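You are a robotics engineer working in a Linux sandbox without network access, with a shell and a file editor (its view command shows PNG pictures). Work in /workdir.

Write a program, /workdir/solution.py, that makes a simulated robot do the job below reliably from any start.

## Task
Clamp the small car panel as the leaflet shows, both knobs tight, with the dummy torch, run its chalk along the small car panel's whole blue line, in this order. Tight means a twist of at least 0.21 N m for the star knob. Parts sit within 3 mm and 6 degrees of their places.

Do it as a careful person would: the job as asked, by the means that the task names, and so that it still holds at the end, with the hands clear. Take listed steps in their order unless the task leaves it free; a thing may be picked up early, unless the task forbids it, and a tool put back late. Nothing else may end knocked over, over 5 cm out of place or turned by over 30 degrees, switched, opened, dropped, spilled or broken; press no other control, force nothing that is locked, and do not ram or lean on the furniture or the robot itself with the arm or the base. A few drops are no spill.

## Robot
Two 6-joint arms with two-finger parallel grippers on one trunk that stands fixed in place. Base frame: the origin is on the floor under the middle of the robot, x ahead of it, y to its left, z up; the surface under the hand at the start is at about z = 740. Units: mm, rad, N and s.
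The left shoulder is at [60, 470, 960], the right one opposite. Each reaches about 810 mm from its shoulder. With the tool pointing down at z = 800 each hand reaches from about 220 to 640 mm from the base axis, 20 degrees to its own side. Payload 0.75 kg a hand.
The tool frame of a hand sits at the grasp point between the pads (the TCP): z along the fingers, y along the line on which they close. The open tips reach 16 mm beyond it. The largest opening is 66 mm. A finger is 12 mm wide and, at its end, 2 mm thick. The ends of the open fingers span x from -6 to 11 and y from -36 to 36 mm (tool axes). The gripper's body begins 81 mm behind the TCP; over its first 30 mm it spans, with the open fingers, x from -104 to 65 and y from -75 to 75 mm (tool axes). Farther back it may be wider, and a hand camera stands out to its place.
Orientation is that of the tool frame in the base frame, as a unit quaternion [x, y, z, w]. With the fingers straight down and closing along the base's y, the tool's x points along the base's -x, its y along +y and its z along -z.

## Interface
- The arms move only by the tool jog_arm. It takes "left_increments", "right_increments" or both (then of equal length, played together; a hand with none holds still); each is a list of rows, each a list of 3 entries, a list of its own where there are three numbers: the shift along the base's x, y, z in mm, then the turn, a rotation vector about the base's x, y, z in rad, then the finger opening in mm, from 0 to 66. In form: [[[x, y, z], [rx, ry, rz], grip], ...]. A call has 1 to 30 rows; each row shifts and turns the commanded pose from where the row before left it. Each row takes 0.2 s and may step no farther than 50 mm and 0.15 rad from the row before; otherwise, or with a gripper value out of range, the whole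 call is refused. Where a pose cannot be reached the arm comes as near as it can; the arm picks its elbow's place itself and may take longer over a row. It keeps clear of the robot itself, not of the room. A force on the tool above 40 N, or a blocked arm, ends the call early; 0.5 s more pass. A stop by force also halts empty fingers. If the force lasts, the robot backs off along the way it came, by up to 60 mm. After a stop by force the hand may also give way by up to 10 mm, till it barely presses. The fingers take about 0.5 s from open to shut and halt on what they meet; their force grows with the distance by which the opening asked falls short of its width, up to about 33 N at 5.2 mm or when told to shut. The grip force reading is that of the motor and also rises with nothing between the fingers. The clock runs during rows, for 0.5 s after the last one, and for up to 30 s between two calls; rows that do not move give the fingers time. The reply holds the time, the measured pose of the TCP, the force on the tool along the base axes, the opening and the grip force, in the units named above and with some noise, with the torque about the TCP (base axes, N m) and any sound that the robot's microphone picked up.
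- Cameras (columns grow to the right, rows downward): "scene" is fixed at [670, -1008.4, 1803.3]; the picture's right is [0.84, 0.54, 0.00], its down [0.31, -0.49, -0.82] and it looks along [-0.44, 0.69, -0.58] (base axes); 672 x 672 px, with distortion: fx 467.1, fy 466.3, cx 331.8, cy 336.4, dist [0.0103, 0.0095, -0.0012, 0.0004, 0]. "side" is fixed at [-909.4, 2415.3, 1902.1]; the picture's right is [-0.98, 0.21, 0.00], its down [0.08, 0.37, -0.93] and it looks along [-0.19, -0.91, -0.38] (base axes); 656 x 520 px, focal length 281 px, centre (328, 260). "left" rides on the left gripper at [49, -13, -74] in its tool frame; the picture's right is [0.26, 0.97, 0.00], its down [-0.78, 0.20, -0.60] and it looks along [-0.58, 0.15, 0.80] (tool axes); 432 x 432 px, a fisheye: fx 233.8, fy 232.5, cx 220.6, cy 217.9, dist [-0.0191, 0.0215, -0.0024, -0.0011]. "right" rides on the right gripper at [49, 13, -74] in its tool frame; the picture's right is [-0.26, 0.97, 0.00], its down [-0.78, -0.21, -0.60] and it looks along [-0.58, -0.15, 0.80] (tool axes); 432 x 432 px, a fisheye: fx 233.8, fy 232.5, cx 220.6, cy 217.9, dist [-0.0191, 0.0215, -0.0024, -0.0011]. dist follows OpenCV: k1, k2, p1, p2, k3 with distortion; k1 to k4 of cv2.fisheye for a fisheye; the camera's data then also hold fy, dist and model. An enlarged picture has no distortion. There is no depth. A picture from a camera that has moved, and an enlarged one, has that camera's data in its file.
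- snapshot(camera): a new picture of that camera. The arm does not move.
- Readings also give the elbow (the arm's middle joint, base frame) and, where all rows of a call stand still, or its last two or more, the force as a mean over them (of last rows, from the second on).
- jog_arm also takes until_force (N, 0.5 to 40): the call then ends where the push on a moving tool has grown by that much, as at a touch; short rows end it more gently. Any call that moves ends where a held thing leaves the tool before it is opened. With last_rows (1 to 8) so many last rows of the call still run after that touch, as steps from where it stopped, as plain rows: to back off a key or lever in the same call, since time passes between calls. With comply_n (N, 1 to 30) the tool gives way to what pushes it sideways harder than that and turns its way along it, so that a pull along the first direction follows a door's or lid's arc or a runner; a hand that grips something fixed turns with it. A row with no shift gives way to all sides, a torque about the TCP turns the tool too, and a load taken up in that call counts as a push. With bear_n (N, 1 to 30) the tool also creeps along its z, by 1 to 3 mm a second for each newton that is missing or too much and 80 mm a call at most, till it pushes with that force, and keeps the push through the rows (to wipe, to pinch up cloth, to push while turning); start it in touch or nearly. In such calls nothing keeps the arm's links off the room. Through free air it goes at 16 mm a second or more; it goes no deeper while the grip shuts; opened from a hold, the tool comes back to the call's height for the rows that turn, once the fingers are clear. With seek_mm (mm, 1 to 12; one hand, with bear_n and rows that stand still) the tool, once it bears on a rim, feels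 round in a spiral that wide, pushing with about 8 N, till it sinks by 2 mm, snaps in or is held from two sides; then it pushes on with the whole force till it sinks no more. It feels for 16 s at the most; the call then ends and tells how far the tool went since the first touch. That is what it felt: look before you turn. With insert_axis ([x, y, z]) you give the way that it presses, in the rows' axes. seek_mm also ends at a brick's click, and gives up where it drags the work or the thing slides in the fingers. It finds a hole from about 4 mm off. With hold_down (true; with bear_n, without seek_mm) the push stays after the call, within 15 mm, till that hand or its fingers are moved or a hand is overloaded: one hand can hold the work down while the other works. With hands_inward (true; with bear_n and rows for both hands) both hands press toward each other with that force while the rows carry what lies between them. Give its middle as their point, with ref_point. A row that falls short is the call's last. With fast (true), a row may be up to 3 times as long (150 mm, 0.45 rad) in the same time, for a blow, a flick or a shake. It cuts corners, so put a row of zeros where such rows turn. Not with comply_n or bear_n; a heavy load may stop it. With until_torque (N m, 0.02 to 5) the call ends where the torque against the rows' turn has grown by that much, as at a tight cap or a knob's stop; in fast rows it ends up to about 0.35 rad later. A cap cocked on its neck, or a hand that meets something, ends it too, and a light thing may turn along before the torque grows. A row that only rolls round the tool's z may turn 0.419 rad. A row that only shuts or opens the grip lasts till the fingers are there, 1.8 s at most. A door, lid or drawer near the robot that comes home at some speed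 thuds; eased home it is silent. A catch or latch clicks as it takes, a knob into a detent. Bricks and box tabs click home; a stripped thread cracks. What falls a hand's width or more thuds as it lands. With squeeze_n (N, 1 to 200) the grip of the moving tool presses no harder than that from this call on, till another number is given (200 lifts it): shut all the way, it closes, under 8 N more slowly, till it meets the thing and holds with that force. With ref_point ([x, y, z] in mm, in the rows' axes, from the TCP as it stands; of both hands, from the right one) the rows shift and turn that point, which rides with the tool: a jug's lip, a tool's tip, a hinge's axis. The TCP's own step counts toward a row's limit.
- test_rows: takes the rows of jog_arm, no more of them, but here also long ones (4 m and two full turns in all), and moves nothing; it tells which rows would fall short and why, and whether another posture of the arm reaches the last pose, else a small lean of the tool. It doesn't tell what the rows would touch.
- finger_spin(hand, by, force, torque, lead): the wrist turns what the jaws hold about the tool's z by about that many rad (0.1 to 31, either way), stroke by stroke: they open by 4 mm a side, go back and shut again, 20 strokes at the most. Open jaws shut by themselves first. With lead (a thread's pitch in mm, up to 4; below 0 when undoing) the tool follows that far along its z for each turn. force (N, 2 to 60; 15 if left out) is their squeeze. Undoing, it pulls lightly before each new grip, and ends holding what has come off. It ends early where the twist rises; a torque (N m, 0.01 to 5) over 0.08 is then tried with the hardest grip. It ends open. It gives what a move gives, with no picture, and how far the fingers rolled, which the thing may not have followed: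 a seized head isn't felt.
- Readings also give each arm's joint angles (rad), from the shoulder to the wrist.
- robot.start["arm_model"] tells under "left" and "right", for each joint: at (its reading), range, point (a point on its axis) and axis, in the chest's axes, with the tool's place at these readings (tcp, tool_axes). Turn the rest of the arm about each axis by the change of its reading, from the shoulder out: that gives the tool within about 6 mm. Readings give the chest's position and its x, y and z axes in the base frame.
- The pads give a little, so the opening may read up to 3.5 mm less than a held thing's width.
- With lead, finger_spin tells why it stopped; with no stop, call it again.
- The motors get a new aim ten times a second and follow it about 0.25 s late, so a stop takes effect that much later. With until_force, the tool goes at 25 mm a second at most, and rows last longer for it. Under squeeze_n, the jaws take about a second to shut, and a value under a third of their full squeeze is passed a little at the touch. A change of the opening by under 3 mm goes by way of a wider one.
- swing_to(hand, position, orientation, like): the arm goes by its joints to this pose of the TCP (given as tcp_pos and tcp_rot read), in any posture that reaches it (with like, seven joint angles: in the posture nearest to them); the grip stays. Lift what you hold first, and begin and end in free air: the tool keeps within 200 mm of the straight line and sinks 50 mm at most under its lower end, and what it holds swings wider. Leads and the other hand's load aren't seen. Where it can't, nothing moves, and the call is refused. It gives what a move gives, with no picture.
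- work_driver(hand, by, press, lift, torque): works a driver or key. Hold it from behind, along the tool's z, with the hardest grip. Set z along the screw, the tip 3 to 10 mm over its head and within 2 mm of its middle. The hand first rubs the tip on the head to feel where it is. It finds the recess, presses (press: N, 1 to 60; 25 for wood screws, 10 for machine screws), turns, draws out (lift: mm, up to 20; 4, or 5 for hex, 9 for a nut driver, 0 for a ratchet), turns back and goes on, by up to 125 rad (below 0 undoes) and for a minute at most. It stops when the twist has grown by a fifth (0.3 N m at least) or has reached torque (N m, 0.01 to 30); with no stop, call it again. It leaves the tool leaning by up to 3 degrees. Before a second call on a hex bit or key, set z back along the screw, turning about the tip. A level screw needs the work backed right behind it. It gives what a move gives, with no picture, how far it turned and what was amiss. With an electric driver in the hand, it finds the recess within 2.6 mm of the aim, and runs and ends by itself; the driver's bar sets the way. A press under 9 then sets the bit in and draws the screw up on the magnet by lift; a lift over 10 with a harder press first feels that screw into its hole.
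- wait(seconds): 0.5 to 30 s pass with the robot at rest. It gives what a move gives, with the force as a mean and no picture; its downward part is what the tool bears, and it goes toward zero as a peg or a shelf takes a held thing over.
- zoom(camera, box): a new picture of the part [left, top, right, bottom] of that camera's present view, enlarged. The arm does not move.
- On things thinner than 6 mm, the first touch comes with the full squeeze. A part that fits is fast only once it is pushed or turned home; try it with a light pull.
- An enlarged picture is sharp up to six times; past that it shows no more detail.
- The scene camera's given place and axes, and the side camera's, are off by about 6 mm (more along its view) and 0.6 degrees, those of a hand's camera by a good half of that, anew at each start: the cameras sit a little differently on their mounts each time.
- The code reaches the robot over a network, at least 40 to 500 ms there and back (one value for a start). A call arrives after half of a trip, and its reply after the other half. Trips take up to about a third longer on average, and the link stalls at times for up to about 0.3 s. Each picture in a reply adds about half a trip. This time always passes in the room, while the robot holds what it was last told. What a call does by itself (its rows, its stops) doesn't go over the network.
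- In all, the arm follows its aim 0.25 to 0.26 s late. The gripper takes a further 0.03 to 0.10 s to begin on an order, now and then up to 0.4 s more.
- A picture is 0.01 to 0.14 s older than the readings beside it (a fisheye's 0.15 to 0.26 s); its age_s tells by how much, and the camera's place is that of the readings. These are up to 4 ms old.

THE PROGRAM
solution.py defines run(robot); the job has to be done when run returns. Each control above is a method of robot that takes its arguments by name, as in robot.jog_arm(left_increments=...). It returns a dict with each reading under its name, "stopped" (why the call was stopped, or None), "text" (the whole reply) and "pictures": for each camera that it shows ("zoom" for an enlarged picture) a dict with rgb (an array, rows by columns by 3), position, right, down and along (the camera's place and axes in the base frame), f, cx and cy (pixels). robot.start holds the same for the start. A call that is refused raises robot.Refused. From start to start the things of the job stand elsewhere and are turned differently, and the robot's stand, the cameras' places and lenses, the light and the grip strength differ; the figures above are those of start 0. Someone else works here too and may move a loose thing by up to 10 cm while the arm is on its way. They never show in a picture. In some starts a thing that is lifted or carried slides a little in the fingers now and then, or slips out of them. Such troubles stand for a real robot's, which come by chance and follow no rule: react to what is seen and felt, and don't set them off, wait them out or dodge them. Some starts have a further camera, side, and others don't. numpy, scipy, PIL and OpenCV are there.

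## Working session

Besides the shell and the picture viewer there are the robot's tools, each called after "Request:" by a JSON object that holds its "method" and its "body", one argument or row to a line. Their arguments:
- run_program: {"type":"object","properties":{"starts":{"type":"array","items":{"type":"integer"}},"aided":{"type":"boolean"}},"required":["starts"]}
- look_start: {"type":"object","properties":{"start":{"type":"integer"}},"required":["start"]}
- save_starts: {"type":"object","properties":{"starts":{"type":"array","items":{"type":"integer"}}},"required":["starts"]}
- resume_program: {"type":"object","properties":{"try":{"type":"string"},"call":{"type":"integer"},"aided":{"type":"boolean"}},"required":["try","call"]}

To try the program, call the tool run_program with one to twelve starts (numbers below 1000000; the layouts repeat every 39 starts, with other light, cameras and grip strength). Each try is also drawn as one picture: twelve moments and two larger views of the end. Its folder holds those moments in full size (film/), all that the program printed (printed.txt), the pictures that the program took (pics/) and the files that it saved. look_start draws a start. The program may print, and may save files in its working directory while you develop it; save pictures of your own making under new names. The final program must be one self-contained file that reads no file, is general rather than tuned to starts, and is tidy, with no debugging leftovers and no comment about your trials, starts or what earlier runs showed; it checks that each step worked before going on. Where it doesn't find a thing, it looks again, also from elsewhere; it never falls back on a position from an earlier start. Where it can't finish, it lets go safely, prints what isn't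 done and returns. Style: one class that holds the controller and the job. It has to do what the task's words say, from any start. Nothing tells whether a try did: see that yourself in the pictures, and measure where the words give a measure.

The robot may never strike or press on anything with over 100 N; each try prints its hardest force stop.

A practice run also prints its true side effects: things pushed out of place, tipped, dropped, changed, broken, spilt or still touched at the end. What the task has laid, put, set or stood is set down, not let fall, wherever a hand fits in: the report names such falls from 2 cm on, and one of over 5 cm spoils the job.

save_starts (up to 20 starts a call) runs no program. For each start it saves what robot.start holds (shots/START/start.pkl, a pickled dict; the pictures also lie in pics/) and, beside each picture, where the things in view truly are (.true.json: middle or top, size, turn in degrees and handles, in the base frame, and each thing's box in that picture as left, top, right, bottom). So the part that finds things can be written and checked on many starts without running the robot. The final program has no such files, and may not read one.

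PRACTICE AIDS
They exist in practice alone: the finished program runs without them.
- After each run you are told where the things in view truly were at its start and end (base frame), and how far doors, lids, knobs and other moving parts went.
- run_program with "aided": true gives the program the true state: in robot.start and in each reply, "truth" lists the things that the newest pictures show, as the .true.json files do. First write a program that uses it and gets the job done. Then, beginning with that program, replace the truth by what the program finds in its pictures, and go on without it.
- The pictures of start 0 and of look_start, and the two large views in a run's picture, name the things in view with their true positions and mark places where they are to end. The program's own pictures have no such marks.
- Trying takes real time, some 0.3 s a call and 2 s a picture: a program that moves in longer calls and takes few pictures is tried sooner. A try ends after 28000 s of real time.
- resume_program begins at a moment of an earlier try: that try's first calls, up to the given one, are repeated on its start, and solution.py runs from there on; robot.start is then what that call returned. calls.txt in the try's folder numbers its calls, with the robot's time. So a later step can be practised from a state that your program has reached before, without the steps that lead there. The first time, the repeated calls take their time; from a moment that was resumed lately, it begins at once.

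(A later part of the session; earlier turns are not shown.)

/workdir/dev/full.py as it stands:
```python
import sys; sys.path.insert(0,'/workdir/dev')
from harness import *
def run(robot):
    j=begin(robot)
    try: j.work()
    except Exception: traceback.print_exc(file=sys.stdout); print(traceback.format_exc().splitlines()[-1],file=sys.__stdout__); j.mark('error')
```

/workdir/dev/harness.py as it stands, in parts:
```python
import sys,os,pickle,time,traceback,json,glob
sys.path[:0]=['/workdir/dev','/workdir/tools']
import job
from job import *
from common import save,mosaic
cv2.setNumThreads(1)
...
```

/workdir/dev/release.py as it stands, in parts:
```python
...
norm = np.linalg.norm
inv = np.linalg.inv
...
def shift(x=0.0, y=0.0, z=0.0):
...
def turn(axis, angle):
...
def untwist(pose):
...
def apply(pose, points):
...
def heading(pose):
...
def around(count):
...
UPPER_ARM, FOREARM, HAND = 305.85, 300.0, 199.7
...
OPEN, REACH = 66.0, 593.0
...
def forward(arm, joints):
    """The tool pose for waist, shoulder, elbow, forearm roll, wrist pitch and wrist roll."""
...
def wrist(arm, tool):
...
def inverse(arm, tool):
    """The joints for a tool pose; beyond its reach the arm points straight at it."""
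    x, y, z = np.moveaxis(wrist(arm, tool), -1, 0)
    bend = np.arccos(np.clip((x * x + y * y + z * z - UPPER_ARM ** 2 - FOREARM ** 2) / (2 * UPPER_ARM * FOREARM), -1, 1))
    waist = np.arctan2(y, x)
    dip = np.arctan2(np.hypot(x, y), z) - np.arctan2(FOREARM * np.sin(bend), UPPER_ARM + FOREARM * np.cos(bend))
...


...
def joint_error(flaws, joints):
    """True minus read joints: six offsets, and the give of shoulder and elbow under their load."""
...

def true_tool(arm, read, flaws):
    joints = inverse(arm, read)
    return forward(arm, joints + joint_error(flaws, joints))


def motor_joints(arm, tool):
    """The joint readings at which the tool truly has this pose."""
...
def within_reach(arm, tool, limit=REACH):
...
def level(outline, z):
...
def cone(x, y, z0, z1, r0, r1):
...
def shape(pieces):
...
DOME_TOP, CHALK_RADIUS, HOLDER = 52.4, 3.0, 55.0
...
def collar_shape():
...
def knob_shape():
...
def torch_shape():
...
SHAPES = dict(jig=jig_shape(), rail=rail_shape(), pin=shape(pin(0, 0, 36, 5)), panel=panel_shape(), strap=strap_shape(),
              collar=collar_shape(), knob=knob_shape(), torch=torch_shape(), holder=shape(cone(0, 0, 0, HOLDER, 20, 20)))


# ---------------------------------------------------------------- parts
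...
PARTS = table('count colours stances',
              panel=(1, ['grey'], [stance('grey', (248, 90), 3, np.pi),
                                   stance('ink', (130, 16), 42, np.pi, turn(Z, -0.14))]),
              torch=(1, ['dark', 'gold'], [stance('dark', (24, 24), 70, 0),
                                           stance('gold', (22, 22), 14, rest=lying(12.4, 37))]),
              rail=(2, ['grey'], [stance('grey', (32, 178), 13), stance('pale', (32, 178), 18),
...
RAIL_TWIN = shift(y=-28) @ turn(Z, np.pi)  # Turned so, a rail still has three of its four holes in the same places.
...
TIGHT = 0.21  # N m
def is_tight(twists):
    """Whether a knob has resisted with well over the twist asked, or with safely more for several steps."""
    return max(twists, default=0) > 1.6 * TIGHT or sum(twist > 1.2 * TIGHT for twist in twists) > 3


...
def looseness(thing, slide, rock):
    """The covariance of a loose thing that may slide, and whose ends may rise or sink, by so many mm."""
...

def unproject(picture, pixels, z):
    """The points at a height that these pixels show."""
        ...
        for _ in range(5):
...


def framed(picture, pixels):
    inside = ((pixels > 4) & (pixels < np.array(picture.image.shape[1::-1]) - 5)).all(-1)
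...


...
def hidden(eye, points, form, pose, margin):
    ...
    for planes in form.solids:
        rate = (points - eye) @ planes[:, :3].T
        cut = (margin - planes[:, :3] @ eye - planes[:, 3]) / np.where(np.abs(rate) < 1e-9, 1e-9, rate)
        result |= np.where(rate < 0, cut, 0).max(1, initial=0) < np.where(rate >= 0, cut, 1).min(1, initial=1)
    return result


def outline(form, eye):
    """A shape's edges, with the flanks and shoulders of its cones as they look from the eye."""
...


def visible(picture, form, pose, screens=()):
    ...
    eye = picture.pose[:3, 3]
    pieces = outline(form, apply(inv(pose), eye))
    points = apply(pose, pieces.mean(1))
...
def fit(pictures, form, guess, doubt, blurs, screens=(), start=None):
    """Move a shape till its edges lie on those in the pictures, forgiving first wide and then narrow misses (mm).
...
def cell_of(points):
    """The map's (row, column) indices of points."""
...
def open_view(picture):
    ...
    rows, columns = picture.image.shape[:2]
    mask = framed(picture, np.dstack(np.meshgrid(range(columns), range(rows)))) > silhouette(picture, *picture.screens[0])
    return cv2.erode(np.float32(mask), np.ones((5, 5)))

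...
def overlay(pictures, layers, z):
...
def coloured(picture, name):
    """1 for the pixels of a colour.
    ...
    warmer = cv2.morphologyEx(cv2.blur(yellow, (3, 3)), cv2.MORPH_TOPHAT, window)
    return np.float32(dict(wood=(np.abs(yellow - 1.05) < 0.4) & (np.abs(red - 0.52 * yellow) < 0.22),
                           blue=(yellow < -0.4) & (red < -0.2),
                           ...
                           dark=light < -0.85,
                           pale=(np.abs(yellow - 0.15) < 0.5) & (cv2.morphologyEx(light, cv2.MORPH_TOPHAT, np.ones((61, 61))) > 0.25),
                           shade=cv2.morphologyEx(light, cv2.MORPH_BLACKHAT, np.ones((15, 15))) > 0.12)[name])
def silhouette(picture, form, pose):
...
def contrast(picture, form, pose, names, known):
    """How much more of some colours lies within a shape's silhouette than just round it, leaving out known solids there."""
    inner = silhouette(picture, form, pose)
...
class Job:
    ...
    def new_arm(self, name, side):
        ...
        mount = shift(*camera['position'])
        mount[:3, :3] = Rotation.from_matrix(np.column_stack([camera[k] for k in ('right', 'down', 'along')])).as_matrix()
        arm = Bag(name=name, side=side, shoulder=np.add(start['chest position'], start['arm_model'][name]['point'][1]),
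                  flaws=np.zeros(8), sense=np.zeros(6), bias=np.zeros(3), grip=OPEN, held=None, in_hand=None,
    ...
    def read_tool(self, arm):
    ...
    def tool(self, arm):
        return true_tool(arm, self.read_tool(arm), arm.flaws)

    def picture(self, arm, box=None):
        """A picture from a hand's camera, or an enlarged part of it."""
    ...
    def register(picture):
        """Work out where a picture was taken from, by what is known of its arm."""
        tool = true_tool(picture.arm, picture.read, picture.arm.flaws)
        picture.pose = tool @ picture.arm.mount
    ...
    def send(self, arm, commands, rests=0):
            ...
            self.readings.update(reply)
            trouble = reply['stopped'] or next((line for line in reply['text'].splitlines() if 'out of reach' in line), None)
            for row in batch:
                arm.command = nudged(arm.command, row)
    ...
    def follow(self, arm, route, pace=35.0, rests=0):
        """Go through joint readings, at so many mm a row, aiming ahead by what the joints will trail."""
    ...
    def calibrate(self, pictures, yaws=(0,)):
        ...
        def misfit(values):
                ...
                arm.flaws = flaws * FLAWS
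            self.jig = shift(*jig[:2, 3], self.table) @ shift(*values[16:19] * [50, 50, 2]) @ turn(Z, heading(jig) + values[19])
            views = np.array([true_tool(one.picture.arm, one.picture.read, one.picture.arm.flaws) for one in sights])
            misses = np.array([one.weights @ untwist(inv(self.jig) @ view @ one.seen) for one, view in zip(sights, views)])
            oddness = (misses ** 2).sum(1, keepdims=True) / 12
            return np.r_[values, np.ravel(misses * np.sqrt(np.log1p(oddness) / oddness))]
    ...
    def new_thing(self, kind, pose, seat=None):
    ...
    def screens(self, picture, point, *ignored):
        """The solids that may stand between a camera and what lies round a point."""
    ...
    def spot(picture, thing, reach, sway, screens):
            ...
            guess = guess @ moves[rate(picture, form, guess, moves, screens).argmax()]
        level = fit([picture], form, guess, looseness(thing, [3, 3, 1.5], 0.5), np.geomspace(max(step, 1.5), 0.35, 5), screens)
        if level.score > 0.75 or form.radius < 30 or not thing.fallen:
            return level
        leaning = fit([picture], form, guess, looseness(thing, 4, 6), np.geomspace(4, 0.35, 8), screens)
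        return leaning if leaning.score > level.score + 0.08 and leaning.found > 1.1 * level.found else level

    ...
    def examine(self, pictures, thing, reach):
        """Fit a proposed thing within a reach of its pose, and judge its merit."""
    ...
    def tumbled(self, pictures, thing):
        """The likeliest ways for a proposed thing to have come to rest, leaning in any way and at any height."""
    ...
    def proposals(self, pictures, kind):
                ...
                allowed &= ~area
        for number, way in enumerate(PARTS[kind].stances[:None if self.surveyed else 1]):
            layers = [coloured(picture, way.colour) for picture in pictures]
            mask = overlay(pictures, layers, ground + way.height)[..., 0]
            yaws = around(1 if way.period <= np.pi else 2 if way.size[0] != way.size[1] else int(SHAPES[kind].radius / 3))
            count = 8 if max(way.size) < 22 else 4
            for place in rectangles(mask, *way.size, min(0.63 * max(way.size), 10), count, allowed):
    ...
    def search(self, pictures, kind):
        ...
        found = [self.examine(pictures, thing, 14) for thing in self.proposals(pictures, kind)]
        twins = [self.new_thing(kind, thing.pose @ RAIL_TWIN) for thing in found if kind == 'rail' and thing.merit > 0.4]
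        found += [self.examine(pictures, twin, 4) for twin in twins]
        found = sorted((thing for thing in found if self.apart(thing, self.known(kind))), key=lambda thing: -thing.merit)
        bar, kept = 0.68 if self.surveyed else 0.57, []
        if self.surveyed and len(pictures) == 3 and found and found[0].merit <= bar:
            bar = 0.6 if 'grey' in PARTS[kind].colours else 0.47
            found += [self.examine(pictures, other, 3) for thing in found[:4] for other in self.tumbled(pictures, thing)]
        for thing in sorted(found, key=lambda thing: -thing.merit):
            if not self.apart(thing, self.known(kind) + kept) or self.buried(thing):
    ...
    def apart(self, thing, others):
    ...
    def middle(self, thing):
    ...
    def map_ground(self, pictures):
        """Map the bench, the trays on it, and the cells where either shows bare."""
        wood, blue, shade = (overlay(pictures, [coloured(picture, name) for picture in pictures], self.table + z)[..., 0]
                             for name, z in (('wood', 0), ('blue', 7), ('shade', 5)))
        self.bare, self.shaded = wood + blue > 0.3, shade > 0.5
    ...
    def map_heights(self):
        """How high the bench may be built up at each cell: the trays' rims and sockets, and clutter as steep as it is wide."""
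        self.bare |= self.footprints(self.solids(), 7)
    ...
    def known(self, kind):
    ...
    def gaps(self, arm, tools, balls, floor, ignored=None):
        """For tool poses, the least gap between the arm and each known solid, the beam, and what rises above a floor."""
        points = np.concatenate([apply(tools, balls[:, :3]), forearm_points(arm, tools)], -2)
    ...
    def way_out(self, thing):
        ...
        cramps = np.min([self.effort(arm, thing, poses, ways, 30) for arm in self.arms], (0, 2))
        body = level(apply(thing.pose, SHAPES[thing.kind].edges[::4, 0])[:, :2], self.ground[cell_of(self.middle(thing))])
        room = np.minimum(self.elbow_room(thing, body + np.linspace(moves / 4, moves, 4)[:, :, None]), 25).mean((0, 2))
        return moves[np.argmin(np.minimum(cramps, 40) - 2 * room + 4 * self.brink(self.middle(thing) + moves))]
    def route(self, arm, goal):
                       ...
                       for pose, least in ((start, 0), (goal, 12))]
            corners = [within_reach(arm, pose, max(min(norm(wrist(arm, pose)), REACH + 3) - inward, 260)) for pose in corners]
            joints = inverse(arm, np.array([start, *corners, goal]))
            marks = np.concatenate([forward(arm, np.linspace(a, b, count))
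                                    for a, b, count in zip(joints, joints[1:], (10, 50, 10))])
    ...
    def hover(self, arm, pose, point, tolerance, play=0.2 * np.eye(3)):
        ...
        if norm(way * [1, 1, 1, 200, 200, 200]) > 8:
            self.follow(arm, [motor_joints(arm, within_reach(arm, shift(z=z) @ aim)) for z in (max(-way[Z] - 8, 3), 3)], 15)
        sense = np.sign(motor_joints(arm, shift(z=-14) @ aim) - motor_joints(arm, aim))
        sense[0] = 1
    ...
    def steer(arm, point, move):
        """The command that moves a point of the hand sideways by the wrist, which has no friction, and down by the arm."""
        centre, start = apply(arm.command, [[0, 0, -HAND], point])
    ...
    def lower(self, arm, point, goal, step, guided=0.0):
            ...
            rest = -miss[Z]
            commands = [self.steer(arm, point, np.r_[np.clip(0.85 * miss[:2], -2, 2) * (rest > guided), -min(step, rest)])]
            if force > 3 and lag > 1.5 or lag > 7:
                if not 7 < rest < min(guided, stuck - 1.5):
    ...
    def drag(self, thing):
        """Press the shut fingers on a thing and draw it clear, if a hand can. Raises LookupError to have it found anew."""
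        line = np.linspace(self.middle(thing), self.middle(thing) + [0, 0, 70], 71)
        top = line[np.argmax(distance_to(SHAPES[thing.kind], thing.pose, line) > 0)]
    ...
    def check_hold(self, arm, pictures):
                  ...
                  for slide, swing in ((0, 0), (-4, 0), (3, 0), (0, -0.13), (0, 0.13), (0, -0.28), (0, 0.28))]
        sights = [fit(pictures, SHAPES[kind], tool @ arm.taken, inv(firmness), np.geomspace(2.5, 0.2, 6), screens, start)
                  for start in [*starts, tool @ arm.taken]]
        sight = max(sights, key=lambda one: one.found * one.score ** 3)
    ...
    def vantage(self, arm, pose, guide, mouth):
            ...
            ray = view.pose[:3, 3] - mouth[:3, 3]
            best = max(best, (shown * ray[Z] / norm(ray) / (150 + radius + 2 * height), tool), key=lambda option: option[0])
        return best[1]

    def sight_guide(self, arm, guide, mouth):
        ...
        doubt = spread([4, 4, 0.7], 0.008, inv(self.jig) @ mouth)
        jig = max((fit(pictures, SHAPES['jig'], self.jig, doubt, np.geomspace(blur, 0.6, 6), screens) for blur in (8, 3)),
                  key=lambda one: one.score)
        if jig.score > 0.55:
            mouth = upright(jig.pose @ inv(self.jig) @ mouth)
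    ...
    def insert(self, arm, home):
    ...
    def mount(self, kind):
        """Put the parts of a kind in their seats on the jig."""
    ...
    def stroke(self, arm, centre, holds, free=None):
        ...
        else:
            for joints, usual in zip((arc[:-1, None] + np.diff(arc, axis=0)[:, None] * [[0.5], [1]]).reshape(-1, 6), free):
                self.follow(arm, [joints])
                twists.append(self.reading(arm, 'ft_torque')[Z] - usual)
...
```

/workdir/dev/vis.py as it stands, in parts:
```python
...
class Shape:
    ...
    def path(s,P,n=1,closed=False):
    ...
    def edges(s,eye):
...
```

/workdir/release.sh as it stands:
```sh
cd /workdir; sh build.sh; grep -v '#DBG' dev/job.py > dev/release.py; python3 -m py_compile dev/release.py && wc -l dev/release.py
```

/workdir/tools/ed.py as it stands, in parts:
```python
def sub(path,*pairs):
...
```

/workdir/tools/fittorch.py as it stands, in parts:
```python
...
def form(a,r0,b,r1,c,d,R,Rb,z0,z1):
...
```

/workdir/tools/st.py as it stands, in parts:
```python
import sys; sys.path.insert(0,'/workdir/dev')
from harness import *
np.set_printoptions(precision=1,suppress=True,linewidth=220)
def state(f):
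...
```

```bash
cd /workdir && grep -l unproject tools/*.py dev/*.py; cat tools/ed.py; cat > tmp/e.py <<'EOF'
import sys; sys.path.insert(0,'/workdir/tools')
from ed import *
sub('src/1_geom.py',
"""    bend = np.arccos(np.clip((x * x + y * y + z * z - UPPER_ARM ** 2 - FOREARM ** 2) / (2 * UPPER_ARM * FOREARM), -1, 1))
""",
"""    cosine = (x * x + y * y + z * z - UPPER_ARM ** 2 - FOREARM ** 2) / (2 * UPPER_ARM * FOREARM)
    bend = np.arccos(np.clip(cosine, -1, 1))
""")
sub('src/2_shapes.py',
"""              collar=collar_shape(), knob=knob_shape(), torch=torch_shape(), holder=shape(cone(0, 0, 0, HOLDER, 20, 20)))
""",
"""              collar=collar_shape(), knob=knob_shape(), torch=torch_shape(),
              holder=shape(cone(0, 0, 0, HOLDER, 20, 20)))
""",
"""sum(twist > 1.2 * TIGHT for twist in twists) > 3""","""np.greater(twists, 1.2 * TIGHT).sum() > 3""")
s=open('/workdir/src/3_vision.py').read()
a=s.index('def unproject'); b=s.index('def framed')
open('/workdir/tools/unproj.py','w').write('from job import *\n'+s[a:b])
s=s[:a]+s[b:]
open('/workdir/src/3_vision.py','w').write(s)
sub('src/3_vision.py',
"""        rate = (points - eye) @ planes[:, :3].T
        cut = (margin - planes[:, :3] @ eye - planes[:, 3]) / np.where(np.abs(rate) < 1e-9, 1e-9, rate)
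        result |= np.where(rate < 0, cut, 0).max(1, initial=0) < np.where(rate >= 0, cut, 1).min(1, initial=1)
""",
"""        slope = (points - eye) @ planes[:, :3].T
        cut = (margin - planes[:, :3] @ eye - planes[:, 3]) / np.where(np.abs(slope) < 1e-9, 1e-9, slope)
        result |= np.where(slope < 0, cut, 0).max(1, initial=0) < np.where(slope >= 0, cut, 1).min(1, initial=1)
""",
"def outline(form, eye):","def contours(form, eye):",
"pieces = outline(form,","pieces = contours(form,")
sub('src/4_maps.py',
"""    mask = framed(picture, np.dstack(np.meshgrid(range(columns), range(rows)))) > silhouette(picture, *picture.screens[0])
""",
"""    pixels = np.dstack(np.meshgrid(range(columns), range(rows)))
    mask = framed(picture, pixels) > silhouette(picture, *picture.screens[0])
""",
"""    return np.float32(dict(wood=""",
"""    lighter = cv2.morphologyEx(light, cv2.MORPH_TOPHAT, np.ones((61, 61)))
    return np.float32(dict(wood=""",
"""(cv2.morphologyEx(light, cv2.MORPH_TOPHAT, np.ones((61, 61))) > 0.25),""","""(lighter > 0.25),""",
"""How much more of some colours lies within a shape's silhouette than just round it, leaving out known solids there.""",
"""How much more of some colours lies within a shape's silhouette than just round it, known solids aside.""")
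sub('src/5_motion.py',
"""        mount[:3, :3] = Rotation.from_matrix(np.column_stack([camera[k] for k in ('right', 'down', 'along')])).as_matrix()
""",
"""        axes = np.column_stack([camera[key] for key in ('right', 'down', 'along')])
        mount[:3, :3] = Rotation.from_matrix(axes).as_matrix()
""",
"""            trouble = reply['stopped'] or next((line for line in reply['text'].splitlines() if 'out of reach' in line), None)
""",
"""            trouble = reply['stopped'] or ''.join(line for line in reply['text'].splitlines() if 'out of reach' in line)
""")
sub('src/6_calib.py',
"""            self.jig = shift(*jig[:2, 3], self.table) @ shift(*values[16:19] * [50, 50, 2]) @ turn(Z, heading(jig) + values[19])
            views = np.array([true_tool(one.picture.arm, one.picture.read, one.picture.arm.flaws) for one in sights])
            misses = np.array([one.weights @ untwist(inv(self.jig) @ view @ one.seen) for one, view in zip(sights, views)])
""",
"""            place = np.r_[jig[:2, 3], self.table] + values[16:19] * [50, 50, 2]
            self.jig = shift(*place) @ turn(Z, heading(jig) + values[19])
            views = inv(self.jig) @ [true_tool(one.picture.arm, one.picture.read) for one in sights]
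            misses = np.array([one.weights @ untwist(view @ one.seen) for one, view in zip(sights, views)])
""")
sub('src/1_geom.py',
"""def true_tool(arm, read, flaws):
    joints = inverse(arm, read)
    return forward(arm, joints + joint_error(flaws, joints))
""",
"""def true_tool(arm, read):
    \"\"\"Where the tool truly is when the motors read this pose.\"\"\"
    joints = inverse(arm, read)
    return forward(arm, joints + joint_error(arm.flaws, joints))
""")
sub('src/5_motion.py',
"true_tool(arm, self.read_tool(arm), arm.flaws)","true_tool(arm, self.read_tool(arm))",
"true_tool(picture.arm, picture.read, picture.arm.flaws)","true_tool(picture.arm, picture.read)")
sub('src/7_find.py',
"""        level = fit([picture], form, guess, looseness(thing, [3, 3, 1.5], 0.5), np.geomspace(max(step, 1.5), 0.35, 5), screens)
        if level.score > 0.75 or form.radius < 30 or not thing.fallen:
            return level
""",
"""        blurs = np.geomspace(max(step, 1.5), 0.35, 5)
        flat = fit([picture], form, guess, looseness(thing, [3, 3, 1.5], 0.5), blurs, screens)
        if flat.score > 0.75 or form.radius < 30 or not thing.fallen:
            return flat
""",
"""leaning.score > level.score + 0.08 and leaning.found > 1.1 * level.found else level""",
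"""leaning.score > flat.score + 0.08 and leaning.found > 1.1 * flat.found else flat""",
"""        for number, way in enumerate(PARTS[kind].stances[:None if self.surveyed else 1]):
""",
"""        for way in PARTS[kind].stances[:None if self.surveyed else 1]:
""",
"""            yaws = around(1 if way.period <= np.pi else 2 if way.size[0] != way.size[1] else int(SHAPES[kind].radius / 3))
""",
"""            oblong = way.size[0] != way.size[1]
            yaws = around(1 if way.period <= np.pi else 2 if oblong else int(SHAPES[kind].radius / 3))
""",
"""        twins = [self.new_thing(kind, thing.pose @ RAIL_TWIN) for thing in found if kind == 'rail' and thing.merit > 0.4]
        found += [self.examine(pictures, twin, 4) for twin in twins]
        found = sorted((thing for thing in found if self.apart(thing, self.known(kind))), key=lambda thing: -thing.merit)
""",
"""        twins = [self.new_thing(kind, one.pose @ RAIL_TWIN) for one in found if kind == 'rail' and one.merit > 0.4]
        found += [self.examine(pictures, twin, 4) for twin in twins]
        found = sorted((one for one in found if self.apart(one, self.known(kind))), key=lambda one: -one.merit)
""",
"""for thing in found[:4] for other in self.tumbled(pictures, thing)]""","""for one in found[:4] for other in self.tumbled(pictures, one)]""",
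"""for thing in sorted(found, key=lambda thing: -thing.merit):""","""for thing in sorted(found, key=lambda one: -one.merit):""",
"""        wood, blue, shade = (overlay(pictures, [coloured(picture, name) for picture in pictures], self.table + z)[..., 0]
""",
"""        wood, blue, shade = (overlay(pictures, [coloured(one, name) for one in pictures], self.table + z)[..., 0]
""",
"""How high the bench may be built up at each cell: the trays' rims and sockets, and clutter as steep as it is wide.""",
"""Map how high the bench may be built up: the trays' rims and sockets, and clutter by how wide it is.""")
sub('src/8_plan.py',
"""For tool poses, the least gap between the arm and each known solid, the beam, and what rises above a floor.""",
"""For tool poses, the arm's least gap to each known solid, to the beam, and to what rises above a floor.""",
"""        body = level(apply(thing.pose, SHAPES[thing.kind].edges[::4, 0])[:, :2], self.ground[cell_of(self.middle(thing))])
""",
"""        floor = self.ground[cell_of(self.middle(thing))]
        body = level(apply(thing.pose, SHAPES[thing.kind].edges[::4, 0])[:, :2], floor)
""",
"""            corners = [within_reach(arm, pose, max(min(norm(wrist(arm, pose)), REACH + 3) - inward, 260)) for pose in corners]
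""",
"""            corners = [within_reach(arm, pose, max(min(norm(wrist(arm, pose)), REACH + 3) - inward, 260))
                       for pose in corners]
""")
sub('src/90_hands.py',
"""            self.follow(arm, [motor_joints(arm, within_reach(arm, shift(z=z) @ aim)) for z in (max(-way[Z] - 8, 3), 3)], 15)
""",
"""            marks = shift(z=[max(-way[Z] - 8, 3), 3]) @ aim
            self.follow(arm, [motor_joints(arm, within_reach(arm, mark)) for mark in marks], 15)
""",
"""The command that moves a point of the hand sideways by the wrist, which has no friction, and down by the arm.""",
"""The command that moves a point of the hand down by the arm, and sideways by the frictionless wrist.""",
"""            commands = [self.steer(arm, point, np.r_[np.clip(0.85 * miss[:2], -2, 2) * (rest > guided), -min(step, rest)])]
""",
"""            sideways = np.clip(0.85 * miss[:2], -2, 2) * (rest > guided)
            commands = [self.steer(arm, point, np.r_[sideways, -min(step, rest)])]
""",
"""        \"\"\"Press the shut fingers on a thing and draw it clear, if a hand can. Raises LookupError to have it found anew.\"\"\"
""",
"""        \"\"\"If a hand can, press its shut fingers on a thing, draw that clear and raise LookupError to find it anew.\"\"\"
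""",
"""        sights = [fit(pictures, SHAPES[kind], tool @ arm.taken, inv(firmness), np.geomspace(2.5, 0.2, 6), screens, start)
""",
"""        blurs = np.geomspace(2.5, 0.2, 6)
        sights = [fit(pictures, SHAPES[kind], tool @ arm.taken, inv(firmness), blurs, screens, start)
""",
"""            best = max(best, (shown * ray[Z] / norm(ray) / (150 + radius + 2 * height), tool), key=lambda option: option[0])
""",
"""            worth = shown * ray[Z] / norm(ray) / (150 + radius + 2 * height)
            best = max(best, (worth, tool), key=lambda option: option[0])
""",
"""        jig = max((fit(pictures, SHAPES['jig'], self.jig, doubt, np.geomspace(blur, 0.6, 6), screens) for blur in (8, 3)),
                  key=lambda one: one.score)
""",
"""        jig = max((fit(pictures, SHAPES['jig'], self.jig, doubt, np.geomspace(blur, 0.6, 6), screens)
                   for blur in (8, 3)), key=lambda one: one.score)
""")
sub('src/92_knob.py',
"""            for joints, usual in zip((arc[:-1, None] + np.diff(arc, axis=0)[:, None] * [[0.5], [1]]).reshape(-1, 6), free):
""",
"""            half_steps = (arc[:-1, None] + np.diff(arc, axis=0)[:, None] * [[0.5], [1]]).reshape(-1, 6)
            for joints, usual in zip(half_steps, free):
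""")
EOF
python3 tmp/e.py && sh release.sh; awk 'length>120{print FNR": "$0}' dev/release.py; python3 -m pyflakes dev/release.py 2>&1 | head; export OPENBLAS_NUM_THREADS=1; cd tools; python3 sv.py 036_start7 | cut -c1-300
```

```text
dev/job.py
dev/release.py
def sub(path,*pairs):
    path='/workdir/'+path; s=open(path).read()
    for a,b in zip(pairs[::2],pairs[1::2]):
        assert s.count(a)==1,(path,s.count(a),a)
        s=s.replace(a,b)
    open(path,'w').write(s)
def cut(path,a,b,new):
    path='/workdir/'+path
    s=open(path).read(); i=s.index(a); k=s.index(b,i) if b else len(s); open(path,'w').write(s[:i]+new+s[k:])
2057 dev/release.py
python3.13: No module named pyflakes
036_start7 t21 panel0 5(0.82) torch0 4(0.69) rail0 6(0.72) rail0 5(0.64) strap0 5(0.84) strap0 7(0.77) knob0 6(0.84) knob0 225(0.79) pin0 6(0.80) pin0 450(0.76) collar0 5(0.79) collar0 5(0.77) truth 10
```

```bash
cd /workdir && cp dev/full.py solution.py && cp -r src src_038
```

```text
(no output)
```

Request:
{"method": "run_program", "body": {
  "starts": [20,21,22,23]
}}

```text
start 20: the program ran to its end; ended at 1838 s after 1432 calls; force stops 0; side effects: none; picture: runs/038_start20/film.png
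truly, at the start (base frame, mm): trim jig middle [465.0, -3.0, 777.0], turned -87.0 degrees; jig rail middle [393.0, 380.0, 756.0], turned -90.0 degrees; locating pin middle [354.0, 428.0, 763.0], turned 156.0 degrees; jig rail middle [393.0, 305.0, 756.0], turned -90.0 degrees; locating pin middle [340.0, 269.0, 763.0], turned 155.0 degrees; small car panel middle [541.0, 310.0, 771.0], turned -90.0 degrees; jig strap middle [293.0, -111.0, 746.0], turned -69.0 degrees; jig strap middle [420.0, -243.0, 751.0], turned -104.0 degrees; thrust collar middle [338.0, -441.0, 744.0], turned -47.0 degrees; thrust collar middle [585.0, -396.0, 744.0], turned 59.0 degrees; star knob middle [619.0, 75.0, 751.0], turned 39.0 degrees; star knob middle [314.0, -179.0, 752.0], turned 40.0 degrees; dummy torch middle [504.0, -325.0, 810.0], turned -90.0 degrees; blue clamp tray middle [420.0, -285.0, 772.0], turned -90.0 degrees; blue panel tray middle [441.0, 310.0, 749.0], turned -90.0 degrees; black plug middle [493.0, -595.0, 749.0], turned -90.0 degrees
truly, at the end (base frame, mm): trim jig middle [465.0, -4.0, 777.0], turned -87.0 degrees; jig rail middle [445.0, -106.0, 766.0], turned 93.0 degrees; locating pin middle [445.0, 98.0, 773.0], turned -27.0 degrees; jig rail middle [459.0, 98.0, 766.0], turned -87.0 degrees; locating pin middle [458.0, -105.0, 773.0], turned 60.0 degrees; small car panel middle [451.0, -4.0, 801.0], turned -87.0 degrees; jig strap middle [505.0, 101.0, 783.0], turned -87.0 degrees; jig strap middle [516.0, -102.0, 782.0], turned -87.0 degrees; thrust collar middle [506.0, 100.0, 793.0], turned -63.0 degrees; thrust collar middle [518.0, -102.0, 792.0], turned 25.0 degrees; star knob middle [506.0, 101.0, 808.0], turned -36.0 degrees; star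 knob middle [517.0, -103.0, 808.0], turned 147.0 degrees; dummy torch middle [506.0, -325.0, 810.0], turned -89.0 degrees; black hose middle [358.0, -645.0, 744.0]; blue panel tray middle [441.0, 310.0, 749.0], turned -90.0 degrees; black plug middle [493.0, -595.0, 749.0], turned -90.0 degrees

start 21: the program ran to its end; ended at 2066 s after 1194 calls; force stops 0; side effects: none; picture: runs/038_start21/film.png
truly, at the start (base frame, mm): trim jig middle [545.0, 53.0, 777.0], turned -87.0 degrees; jig rail middle [425.0, 458.0, 756.0], turned 83.0 degrees; locating pin middle [724.0, 314.0, 758.0], turned 49.0 degrees; jig rail middle [432.0, 346.0, 756.0], turned 89.0 degrees; locating pin middle [377.0, 240.0, 763.0], turned -52.0 degrees; small car panel middle [585.0, 365.0, 771.0], turned -90.0 degrees; jig strap middle [546.0, -209.0, 751.0], turned -93.0 degrees; jig strap middle [383.0, -299.0, 751.0], turned 87.0 degrees; thrust collar middle [567.0, -373.0, 744.0], turned -40.0 degrees; thrust collar middle [308.0, -77.0, 744.0], turned -174.0 degrees; star knob middle [345.0, -128.0, 752.0], turned 65.0 degrees; star knob middle [314.0, -206.0, 751.0], turned -101.0 degrees; dummy torch middle [554.0, -275.0, 810.0], turned -90.0 degrees; blue clamp tray middle [470.0, -235.0, 772.0], turned -90.0 degrees; blue panel tray middle [485.0, 365.0, 749.0], turned -90.0 degrees
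truly, at the end (base frame, mm): trim jig middle [545.0, 54.0, 777.0], turned -87.0 degrees; jig rail middle [540.0, 156.0, 766.0], turned -87.0 degrees; locating pin middle [536.0, -49.0, 773.0], turned -31.0 degrees; jig rail middle [549.0, -48.0, 766.0], turned -87.0 degrees; locating pin middle [526.0, 155.0, 773.0], turned 144.0 degrees; small car panel middle [531.0, 52.0, 801.0], turned -87.0 degrees; jig strap middle [595.0, -46.0, 783.0], turned -87.0 degrees; jig strap middle [586.0, 157.0, 783.0], turned -87.0 degrees; thrust collar middle [598.0, -46.0, 793.0], turned -127.0 degrees; thrust collar middle [588.0, 158.0, 793.0], turned -81.0 degrees; star knob middle [587.0, 158.0, 808.0], turned 52.0 degrees; star knob middle [597.0, -46.0, 808.0], turned -67.0 degrees; dummy torch middle [554.0, -274.0, 810.0], turned -93.0 degrees; black hose middle [408.0, -595.0, 744.0]; blue panel tray middle [485.0, 365.0, 749.0], turned -90.0 degrees; black plug middle [543.0, -545.0, 749.0], turned -90.0 degrees

start 22: the program ran to its end; ended at 563 s after 361 calls; force stops 0; side effects: none; picture: runs/038_start22/film.png
truly, at the start (base frame, mm): trim jig middle [490.0, -24.0, 777.0], turned -6.0 degrees; jig rail middle [456.0, 370.0, 756.0], turned -104.0 degrees; locating pin middle [379.0, 348.0, 763.0], turned -14.0 degrees; jig rail middle [438.0, 297.0, 756.0], turned -104.0 degrees; locating pin middle [463.0, 204.0, 763.0], turned -14.0 degrees; small car panel middle [583.0, 266.0, 771.0], turned -104.0 degrees; jig strap middle [390.0, -309.0, 751.0], turned 1.0 degrees; jig strap middle [427.0, -195.0, 746.0], turned -51.0 degrees; thrust collar middle [511.0, -396.0, 749.0], turned -65.0 degrees; star knob middle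 [314.0, -339.0, 751.0], turned 73.0 degrees; star knob middle [663.0, -309.0, 751.0], turned -120.0 degrees; dummy torch middle [554.0, -375.0, 810.0], turned -90.0 degrees; blue clamp tray middle [470.0, -335.0, 772.0], turned -90.0 degrees; blue panel tray middle [486.0, 290.0, 749.0], turned -104.0 degrees; black hose middle [408.0, -695.0, 744.0]; black plug middle [543.0, -745.0, 749.0], turned -90.0 degrees
truly, at the end (base frame, mm): trim jig middle [490.0, -24.0, 777.0], turned -6.0 degrees; jig rail middle [389.0, -15.0, 766.0], turned -6.0 degrees; locating pin middle [388.0, -29.0, 773.0], turned -94.0 degrees; jig rail middle [592.0, -35.0, 766.0], turned -6.0 degrees; small car panel middle [490.0, -40.0, 801.0], turned -6.0 degrees; jig strap middle [390.0, -309.0, 751.0], turned 1.0 degrees; jig strap middle [427.0, -195.0, 746.0], turned -51.0 degrees; thrust collar middle [600.0, -198.0, 744.0], turned 34.0 degrees; star knob middle [314.0, -339.0, 751.0], turned 73.0 degrees; star knob middle [663.0, -309.0, 751.0], turned -120.0 degrees; dummy torch middle [554.0, -375.0, 810.0], turned -90.0 degrees; blue clamp tray middle [470.0, -335.0, 772.0], turned -90.0 degrees; black hose middle [408.0, -695.0, 744.0]; blue panel tray middle [486.0, 290.0, 749.0], turned -104.0 degrees

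start 23: the program ran to its end; ended at 2003 s after 1153 calls; force stops 0; side effects: none; picture: runs/038_start23/film.png
truly, at the start (base frame, mm): trim jig middle [515.0, 150.0, 777.0], turned -88.0 degrees; jig rail middle [432.0, 443.0, 756.0], turned -107.0 degrees; locating pin middle [434.0, 572.0, 763.0], turned -65.0 degrees; jig rail middle [334.0, 207.0, 751.0], turned 19.0 degrees; locating pin middle [481.0, 595.0, 763.0], turned -173.0 degrees; small car panel middle [585.0, 465.0, 771.0], turned -90.0 degrees; jig strap middle [313.0, -163.0, 746.0], turned 165.0 degrees; jig strap middle [442.0, -141.0, 751.0], turned -157.0 degrees; thrust collar middle [633.0, -155.0, 744.0], turned 92.0 degrees; thrust collar middle [409.0, -279.0, 744.0], turned 143.0 degrees; star knob middle [494.0, -271.0, 751.0], turned 106.0 degrees; star knob middle [453.0, -53.0, 756.0], turned 67.0 degrees; dummy torch middle [554.0, -175.0, 810.0], turned -90.0 degrees; blue clamp tray middle [470.0, -135.0, 772.0], turned -90.0 degrees; black hose middle [408.0, -495.0, 744.0]
truly, at the end (base frame, mm): trim jig middle [515.0, 150.0, 777.0], turned -89.0 degrees; jig rail middle [512.0, 252.0, 766.0], turned -89.0 degrees; locating pin middle [503.0, 47.0, 773.0], turned -168.0 degrees; jig rail middle [517.0, 47.0, 766.0], turned -89.0 degrees; locating pin middle [498.0, 252.0, 773.0], turned 98.0 degrees; small car panel middle [501.0, 149.0, 801.0], turned -88.0 degrees; jig strap middle [559.0, 253.0, 783.0], turned -88.0 degrees; jig strap middle [564.0, 49.0, 783.0], turned -89.0 degrees; thrust collar middle [564.0, 49.0, 793.0], turned 36.0 degrees; thrust collar middle [560.0, 252.0, 793.0], turned 145.0 degrees; star knob middle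 [565.0, 49.0, 808.0], turned 4.0 degrees; star knob middle [560.0, 253.0, 808.0], turned 4.0 degrees; dummy torch middle [555.0, -174.0, 810.0], turned -94.0 degrees; black hose middle [408.0, -495.0, 744.0]; blue panel tray middle [485.0, 465.0, 749.0], turned -90.0 degrees; black plug middle [543.0, -445.0, 749.0], turned -90.0 degrees
```

```bash
cd /workdir; python3 tools/sm.py 038 | cut -c1-600; grep -n "search rail\|rail" runs/038_start20/log.txt | cut -c1-260 | head -40; tail -12 runs/038_start22/log.txt | cut -c1-260
```

```text
20: | raiL9/2.6> STOP[80] {the rail left the fingers; trying again} | raiL9/2.6> | raiR18/0.0 58 58 58 58 58 {the rail would not go on; trying again} | raiR23/0.1 58 57 58 58 58 58 {the rail would not go on; trying again} | raiR27/0.9 54 39 1 INSPECT 0.75 [3.4, -0.0, -0.0] | raiL14/0.1 52 -1 | pinL18/4.4> | pinR0/1.9 19 21 20 20 15 -0 INSPECT 0.65 [4.0, 1.3, 0.1] | pinL0/1.9 14 -0 | panL27/0.1 10 -0 | strR14/2.5> {the strap left the fingers; trying again} | strR0/2.7> | strL23/0.0 30 0 | strR18/0.0 30 0 | colR18/2.5> | colL18/0.0 18 -2 | colR18/0.0 GUIDE0.45 17 1 | knoL32/2.0 3 -1 | knoR18/0.0
21: | raiL9/2.9> | raiR41/0.4 52 1 | raiL-13/0.9 {the rail is not where it was; trying again} | raiL-13/0.9 52 -1 | pinL45/8.1> | pinR18/5.0 12 4 | pinL0/2.5 14 0 | panL41/0.4 11 0 | strR5/3.1> | strL27/0.1 30 15 -1 | strR41/2.5 29 -0 | colR45/1.0 22 22 18 -0 | colL23/0.2 17 -1 | knoR41/0.5 -0 -0 | knoL32/0.3 2 -0 | tight left 0.45 thread -0.4 | tight right 0.37 thread 0.0 | chaR32/0.8 49 1 blue0 t=2066
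22: | raiL18/6.0> | raiR54/2.5 GUIDE0.0 50 1 | raiL-9/0.8 52 2 | pinL18/10.0> | pinR32/7.5 14 4 | pinL9/3.3 14 1 | panL50/0.9 13 1 {Not done, as no hand can do what is needed with the strap: m} t=563
23: | raiL36/1.2 52 -1 | raiL9/0.1 51 0 | pinL18/4.5 14 0 | pinL0/1.9 14 0 | panL18/0.0 10 0 | strR18/3.9> | strL41/1.4 30 0 | strR9/2.9> | strL18/0.0 30 -1 | colR54/25.6 18 1 | colR18/2.5> | colL18/0.0 18 -2 | knoR50/1.2 3 -1 | knoL32/0.2 2 -1 | tight left 0.41 thread -0.8 | tight left 0.41 thread -0.2 | chaR32/1.4 49 2 blue3 blue0 t=2003
10:60 86 search rail ([401.0, 302.0], 0, 0.79) ([401.0, 377.0], 0, 0.71) ([400.0, 302.0], 0, 0.69) ([376.0, 302.0], 0, 0.63) ([401.0, 376.0], 0, 0.61) ([426.0, 301.0], 0, 0.56) ([370.0, 380.0], 0, 0.55) ([374.0, 36.0], 0, 0.47)
17:62 118 == plan rail left 2.6 tilt 9 [-0.0, -0.0, 0.0] [400.9 377.  743.2] 0 [280.  14. 740.] False
20:67 145 locate rail 0.86 [-0.5  0.7 -0.5  0.  -0.  -0.4]
23:72 150 locate rail 0.84 [-0.3 -0.3  0.6  0.   0.1  0. ]
30:79 157 held rail 0.81 [ 0.3 -0.1 -0.  -0.   0.4 -0.1] w 29.9 4
34:the rail left the fingers; trying again
37:84 165 search rail ([377.0, 382.0], 0, 0.73) ([406.0, 380.0], 0, 0.72) ([406.0, 380.0], 0, 0.72) ([311.0, 303.0], 0, 0.68) ([380.0, 383.0], 0, 0.64) ([377.0, 380.0], 0, 0.64) ([360.0, 383.0], 0, 0.63) ([407.0, 380.0], 0, 0.61) ([437.0, 383.0], 0, 0.58) ([29
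38:84 165 == plan rail left 2.6 tilt 9 [0.0, -0.0, -0.0] [377.4 382.4 742.3] 0 [290.  42. 740.] False
40:87 176 locate rail 0.63 [ 5.2 -0.8  0.   0.   0.7 -0.1]
43:92 181 locate rail 0.6 [-0.3 -0.2  0.4  0.   0.  -0.1]
51:100 188 held rail 0.59 [-0.   0.1 -0.8 -0.   1.1 -0.1] w 29.6 2
53:102 195 held rail 0.58 [ 0.1  0.1 -0.5 -0.   3.8 -0.1] w 29.6 1
61:111 205 == plan rail right 0.0 tilt 18 [-0.0, 0.0, 0.0] [290.3  42.3 740. ] 0 [ 474.3 -109.8  754.5] True
64:116 216 locate rail 0.7 [ 0.9  3.9 -2.  -0.3 -0.1  0.2]
66:120 219 locate rail 0.68 [-0.1 -0.3  0.2 -0.4  0.  -0.1]
74:128 226 held rail 0.61 [-0.3 -0.2 -0.3 -0.   0.9 -0. ] w 29.6 4
76:131 233 held rail 0.66 [-0.1 -0.2 -0.3  0.   1.2  0.1] w 29.6 1
91:145 245 held rail 0.64 [-0.4 -0.3 -0.   0.1 -3.4  0.2] w 29.6 3
92:145 245 inserted rail [-1.9  1.8 58.2] [ 3.   0.7 -0.1] entry 57.8
106:159 258 held rail 0.66 [ -0.7  -0.3  -0.2   0.1 -12.1   0.2] w 29.7 5
107:159 258 inserted rail [-0.7 -0.4 58.1] [7.  0.2 0.2] entry 57.8
119:171 268 held rail 0.6 [ -0.8  -0.3  -0.4   0.  -17.7   0.1] w 29.6 3
120:171 268 inserted rail [-0.8  1.8 58.4] [ 3.8  0.3 -0. ] entry 57.8
130:181 276 held rail 0.63 [ -0.9  -0.3  -0.4   0.  -19.1   0.1] w 29.6 2
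131:181 276 inserted rail [ 0.5  0.6 58.3] [ 0.   0.5 -0.2] entry 57.8
145:195 288 held rail 0.62 [ -0.9  -0.3  -0.4   0.  -22.1   0.1] w 29.6 2
146:195 288 inserted rail [-1.1  0.3 58.3] [ 1.6 -0.2  0.1] entry 57.8
147:the rail would not go on; trying again
149:198 296 held rail 0.63 [ -1.   -0.3  -0.6   0.1 -22.4   0.2] w 29.6 3
158:208 307 == plan rail right 0.1 tilt 23 [0.0, 0.0, 0.0] [279.3 -27.7 740. ] 0 [ 474.3 -109.8  754.5] True
160:211 312 locate rail 0.68 [-0.1  0.2 -0.8 -0.1  0.1  0.1]
163:216 318 locate rail 0.67 [-0.1  0.1 -0.2 -0.2  0.2 -0. ]
171:224 325 held rail 0.61 [ 0.1 -0.3  0.2 -0.   0.6 -0.1] w 29.5 0
173:227 330 held rail 0.68 [ 0.2 -0.3 -0.   0.   0.9  0. ] w 29.5 7
188:241 342 held rail 0.62 [-0.3 -0.4  0.4  0.  -4.1  0. ] w 29.5 7
189:241 342 inserted rail [-1.4  1.3 57.8] [ 3.2  0.4 -0.1] entry 57.8
199:251 351 held rail 0.6 [-0.3 -0.5  0.5  0.1 -4.7  0.1] w 29.5 2
200:251 351 inserted rail [ 0.3 -0.9 57.4] [-0.8  0.3 -0.2] entry 57.8
211:262 360 held rail 0.62 [-0.5 -0.4  0.3  0.  -6.9  0. ] w 29.5 3
212:262 360 inserted rail [-1.1  2.9 58.2] [1.  0.5 0.1] entry 57.8
349 543   lower [ -1.1  -0.6 -16.1] [1.6 3.3] [-7.  -1.5  3.1]
350 544   lower [ -1.5  -0.6 -15.6] [5.7 6.8] [-12.6  -2.7   7.2]
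351 547   lower [-0.2  1.1 -5.4] [-0.2 -3.4] [-1.6 -1.7  1.3]
352 548   lower [-0.2  1.1 -5.3] [1.9 0.5] [-2.9 -1.8  3.4]
353 549   lower [-0.3  0.9 -5.3] [3.3 4.5] [-8.8 -3.8  4.8]
354 549 held panel 0.85 [ 0.3 -0.  -0.6 -0.5 -1.8  0.8] w 51.2 7
354 549 inserted panel [0.7 0.7 1.4] [ 0.1  0.3 -0. ] entry 16
357 553 inspect panel 0.86 [ 2.8 -1.6  0.8 -0.1 -0.2 -0.1]
358 555 MARK panel real 766 cpu 61
Not done, as no hand can do what is needed with the strap: mount every strap; mount every collar; mount every knob; tighten both knobs; chalk the blue line
358 555 route 0.6 1 [480. -39. 864.] [ 290.  470. 1042.] [ 290.  470. 1030.]
361 563 MARK clear real 772 cpu 61
```

```bash
cd /workdir && sed -n 17,40p runs/038_start20/log.txt | cut -c1-200; python3 tools/sm.py 038 | head -1 | cut -c590-1400; cat tools/why.py; cd tools; OPENBLAS_NUM_THREADS=1 python3 why.py 038_start22/mark_clear.pkl strap | cut -c1-250
```

```text
62 118 == plan rail left 2.6 tilt 9 [-0.0, -0.0, 0.0] [400.9 377.  743.2] 0 [280.  14. 740.] False
62 118 route 0.6 1 [351. -24. 952.] [ 290. -470. 1042.] [ 290. -470. 1030.]
64 141 route 0.6 1 [ 296.  466. 1027.] [407. 377. 830.] [407. 377. 818.]
67 145 locate rail 0.86 [-0.5  0.7 -0.5  0.  -0.  -0.4]
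69 148   hover [-3.2 -0.1 -1.7] [0. 0. 0.] [0.1 0.7 0.2]
70 149   hover [-0.4  0.7 -0.6] [-2.9 -0.1 -1.5] [0.2 0.4 0.2]
72 150 locate rail 0.84 [-0.3 -0.3  0.6  0.   0.1  0. ]
72 150   lower [ -0.2   0.3 -18.1] [0. 0.] [0.8 0.2 0.9]
73 152   lower [  1.   -0.6 -14. ] [ 0.4 -0.1] [1.3 0.4 1.3]
74 152   lower [ 1.  -1.  -9.7] [ 0.9 -0.4] [ 1.5 -0.2  1.8]
75 153   lower [ 0.2 -0.3 -5.5] [ 0.4 -0.6] [-0.3 -0.1  1.5]
76 154   lower [ 0.7  0.1 -0.3] [ 0.4 -1.7] [0.1 0.  1.7]
77 155 gripped 29.9 [-0.3 -0.1  0.1]
79 157 held rail 0.81 [ 0.3 -0.1 -0.  -0.   0.4 -0.1] w 29.9 4
79 157 route 2.6 5 [406. 377. 870.] [284.  19. 870.] [284.  19. 789.]
   [80] STOP jog_arm stopped in row 9 (left hand): the held thing left the tool; the commanded pose is now the measured one
80 159 TROUBLE stopped in row 9 (left hand): the held thing left the tool; the commanded pose is now the measured one
the rail left the fingers; trying again
80 159 route 0.6 1 [422. 316. 874.] [ 290.  470. 1042.] [ 290.  470. 1030.]
82 163 route 0.6 1 [ 297.  469. 1029.] [403. 323. 942.] [403. 323. 930.]
84 165 search rail ([377.0, 382.0], 0, 0.73) ([406.0, 380.0], 0, 0.72) ([406.0, 380.0], 0, 0.72) ([311.0, 303.0], 0, 0.68) ([380.0, 383.0], 0, 0.64) ([377.0, 380.0], 0, 0.64) ([360.0, 383.0], 0, 0.63)
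84 165 == plan rail left 2.6 tilt 9 [0.0, -0.0, -0.0] [377.4 382.4 742.3] 0 [290.  42. 740.] False
84 165 route 0.6 1 [403. 324. 930.] [373. 380. 832.] [373. 380. 820.]
87 176 locate rail 0.63 [ 5.2 -0.8  0.   0.   0.7 -0.1]
 knoR18/0.0 8 3 -1 | tight right 0.38 thread -0.8 | tight left 0.37 thread -0.4 | chaR32/0.5 48 0 blue0 t=1838
# why a plan fails: best takes and gives
from st import *
def parts(j,arm,thing,tool,rise=30):
    balls=hand_balls(gape(thing.kind)); floor=np.array([j.ground[cell_of(tool[:2,3])]])
    g=np.min([j.gaps(arm,shift(z=z)@tool[None],balls,floor,thing) for z in(0,20)],0)[:,0]
    names=['jig']+[t.kind for t in j.things if t is not thing]+['beam','map']
    return 'wrist %.0f strain %.1f'%(norm(wrist(arm,tool)),strain(arm,tool)),{n:round(float(x)) for n,x in zip(names,g) if x<5}
if __name__=='__main__':
  j=state(sys.argv[1]); kind=sys.argv[2]
  for t in j.known(kind):
    if t.seat is not None: continue
    print(kind,t.pose[:3,3],np.degrees(heading(t.pose)),t.stance)
    ways,extra=grips(kind,True); W=(spins(kind)[:,None,None]@ways).reshape(-1,4,4)
    T=j.jig@np.concatenate([s@spins(kind) for s in j.free_seats(kind)])
    for arm in j.arms:
        c=j.effort(arm,t,settled(t),W,30); tools=settled(t)@W; s=strain(arm,tools)+np.where(tools[:,2,2]<-.42,0,np.inf)
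        print(arm.name,'take',c.min(),'reachable',np.isfinite(s).sum(),'give',j.effort(arm,t,T,ways[0],SEATS[kind].entry+12,j.jig[:3,:3]*SEATS[kind].tip).min())
        ok=np.flatnonzero(np.isfinite(s))
        if len(ok):
            g=j.gaps(arm,tools[ok],hand_balls(gape(kind)),np.full(len(ok),j.ground[cell_of(t.pose[:2,3])]),t).min(0)
            for i in ok[np.argsort(-g)[:3]]: print('   ',tools[i][:3,2].round(2).tolist(),*parts(j,arm,t,tools[i]))
    print('places',len(j.free_places(t,t.stance)))
strap [ 420.4 -192.1  738.4] -50.51837990849366 0
left take inf reachable 0 give 0.05119114998209068
right take 0.003964167612187386 reachable 2417 give 0.006894271860924016
    [0.29, 0.18, -0.94] wrist 404 strain 0.3 {}
    [0.13, 0.2, -0.97] wrist 429 strain 0.0 {}
    [0.01, 0.27, -0.96] wrist 450 strain 0.1 {}
places 514
strap [ 385.  -306.6  744.6] 1.2364400298004883 0
left take inf reachable 0 give 0.05119114998209068
right take 8.130618755783517e-05 reachable 5199 give 0.006894271860924016
    [-0.32, -0.34, -0.88] wrist 449 strain 0.0 {}
    [-0.32, -0.27, -0.91] wrist 445 strain 0.0 {}
    [-0.32, -0.42, -0.85] wrist 457 strain 0.0 {}
places 530
```

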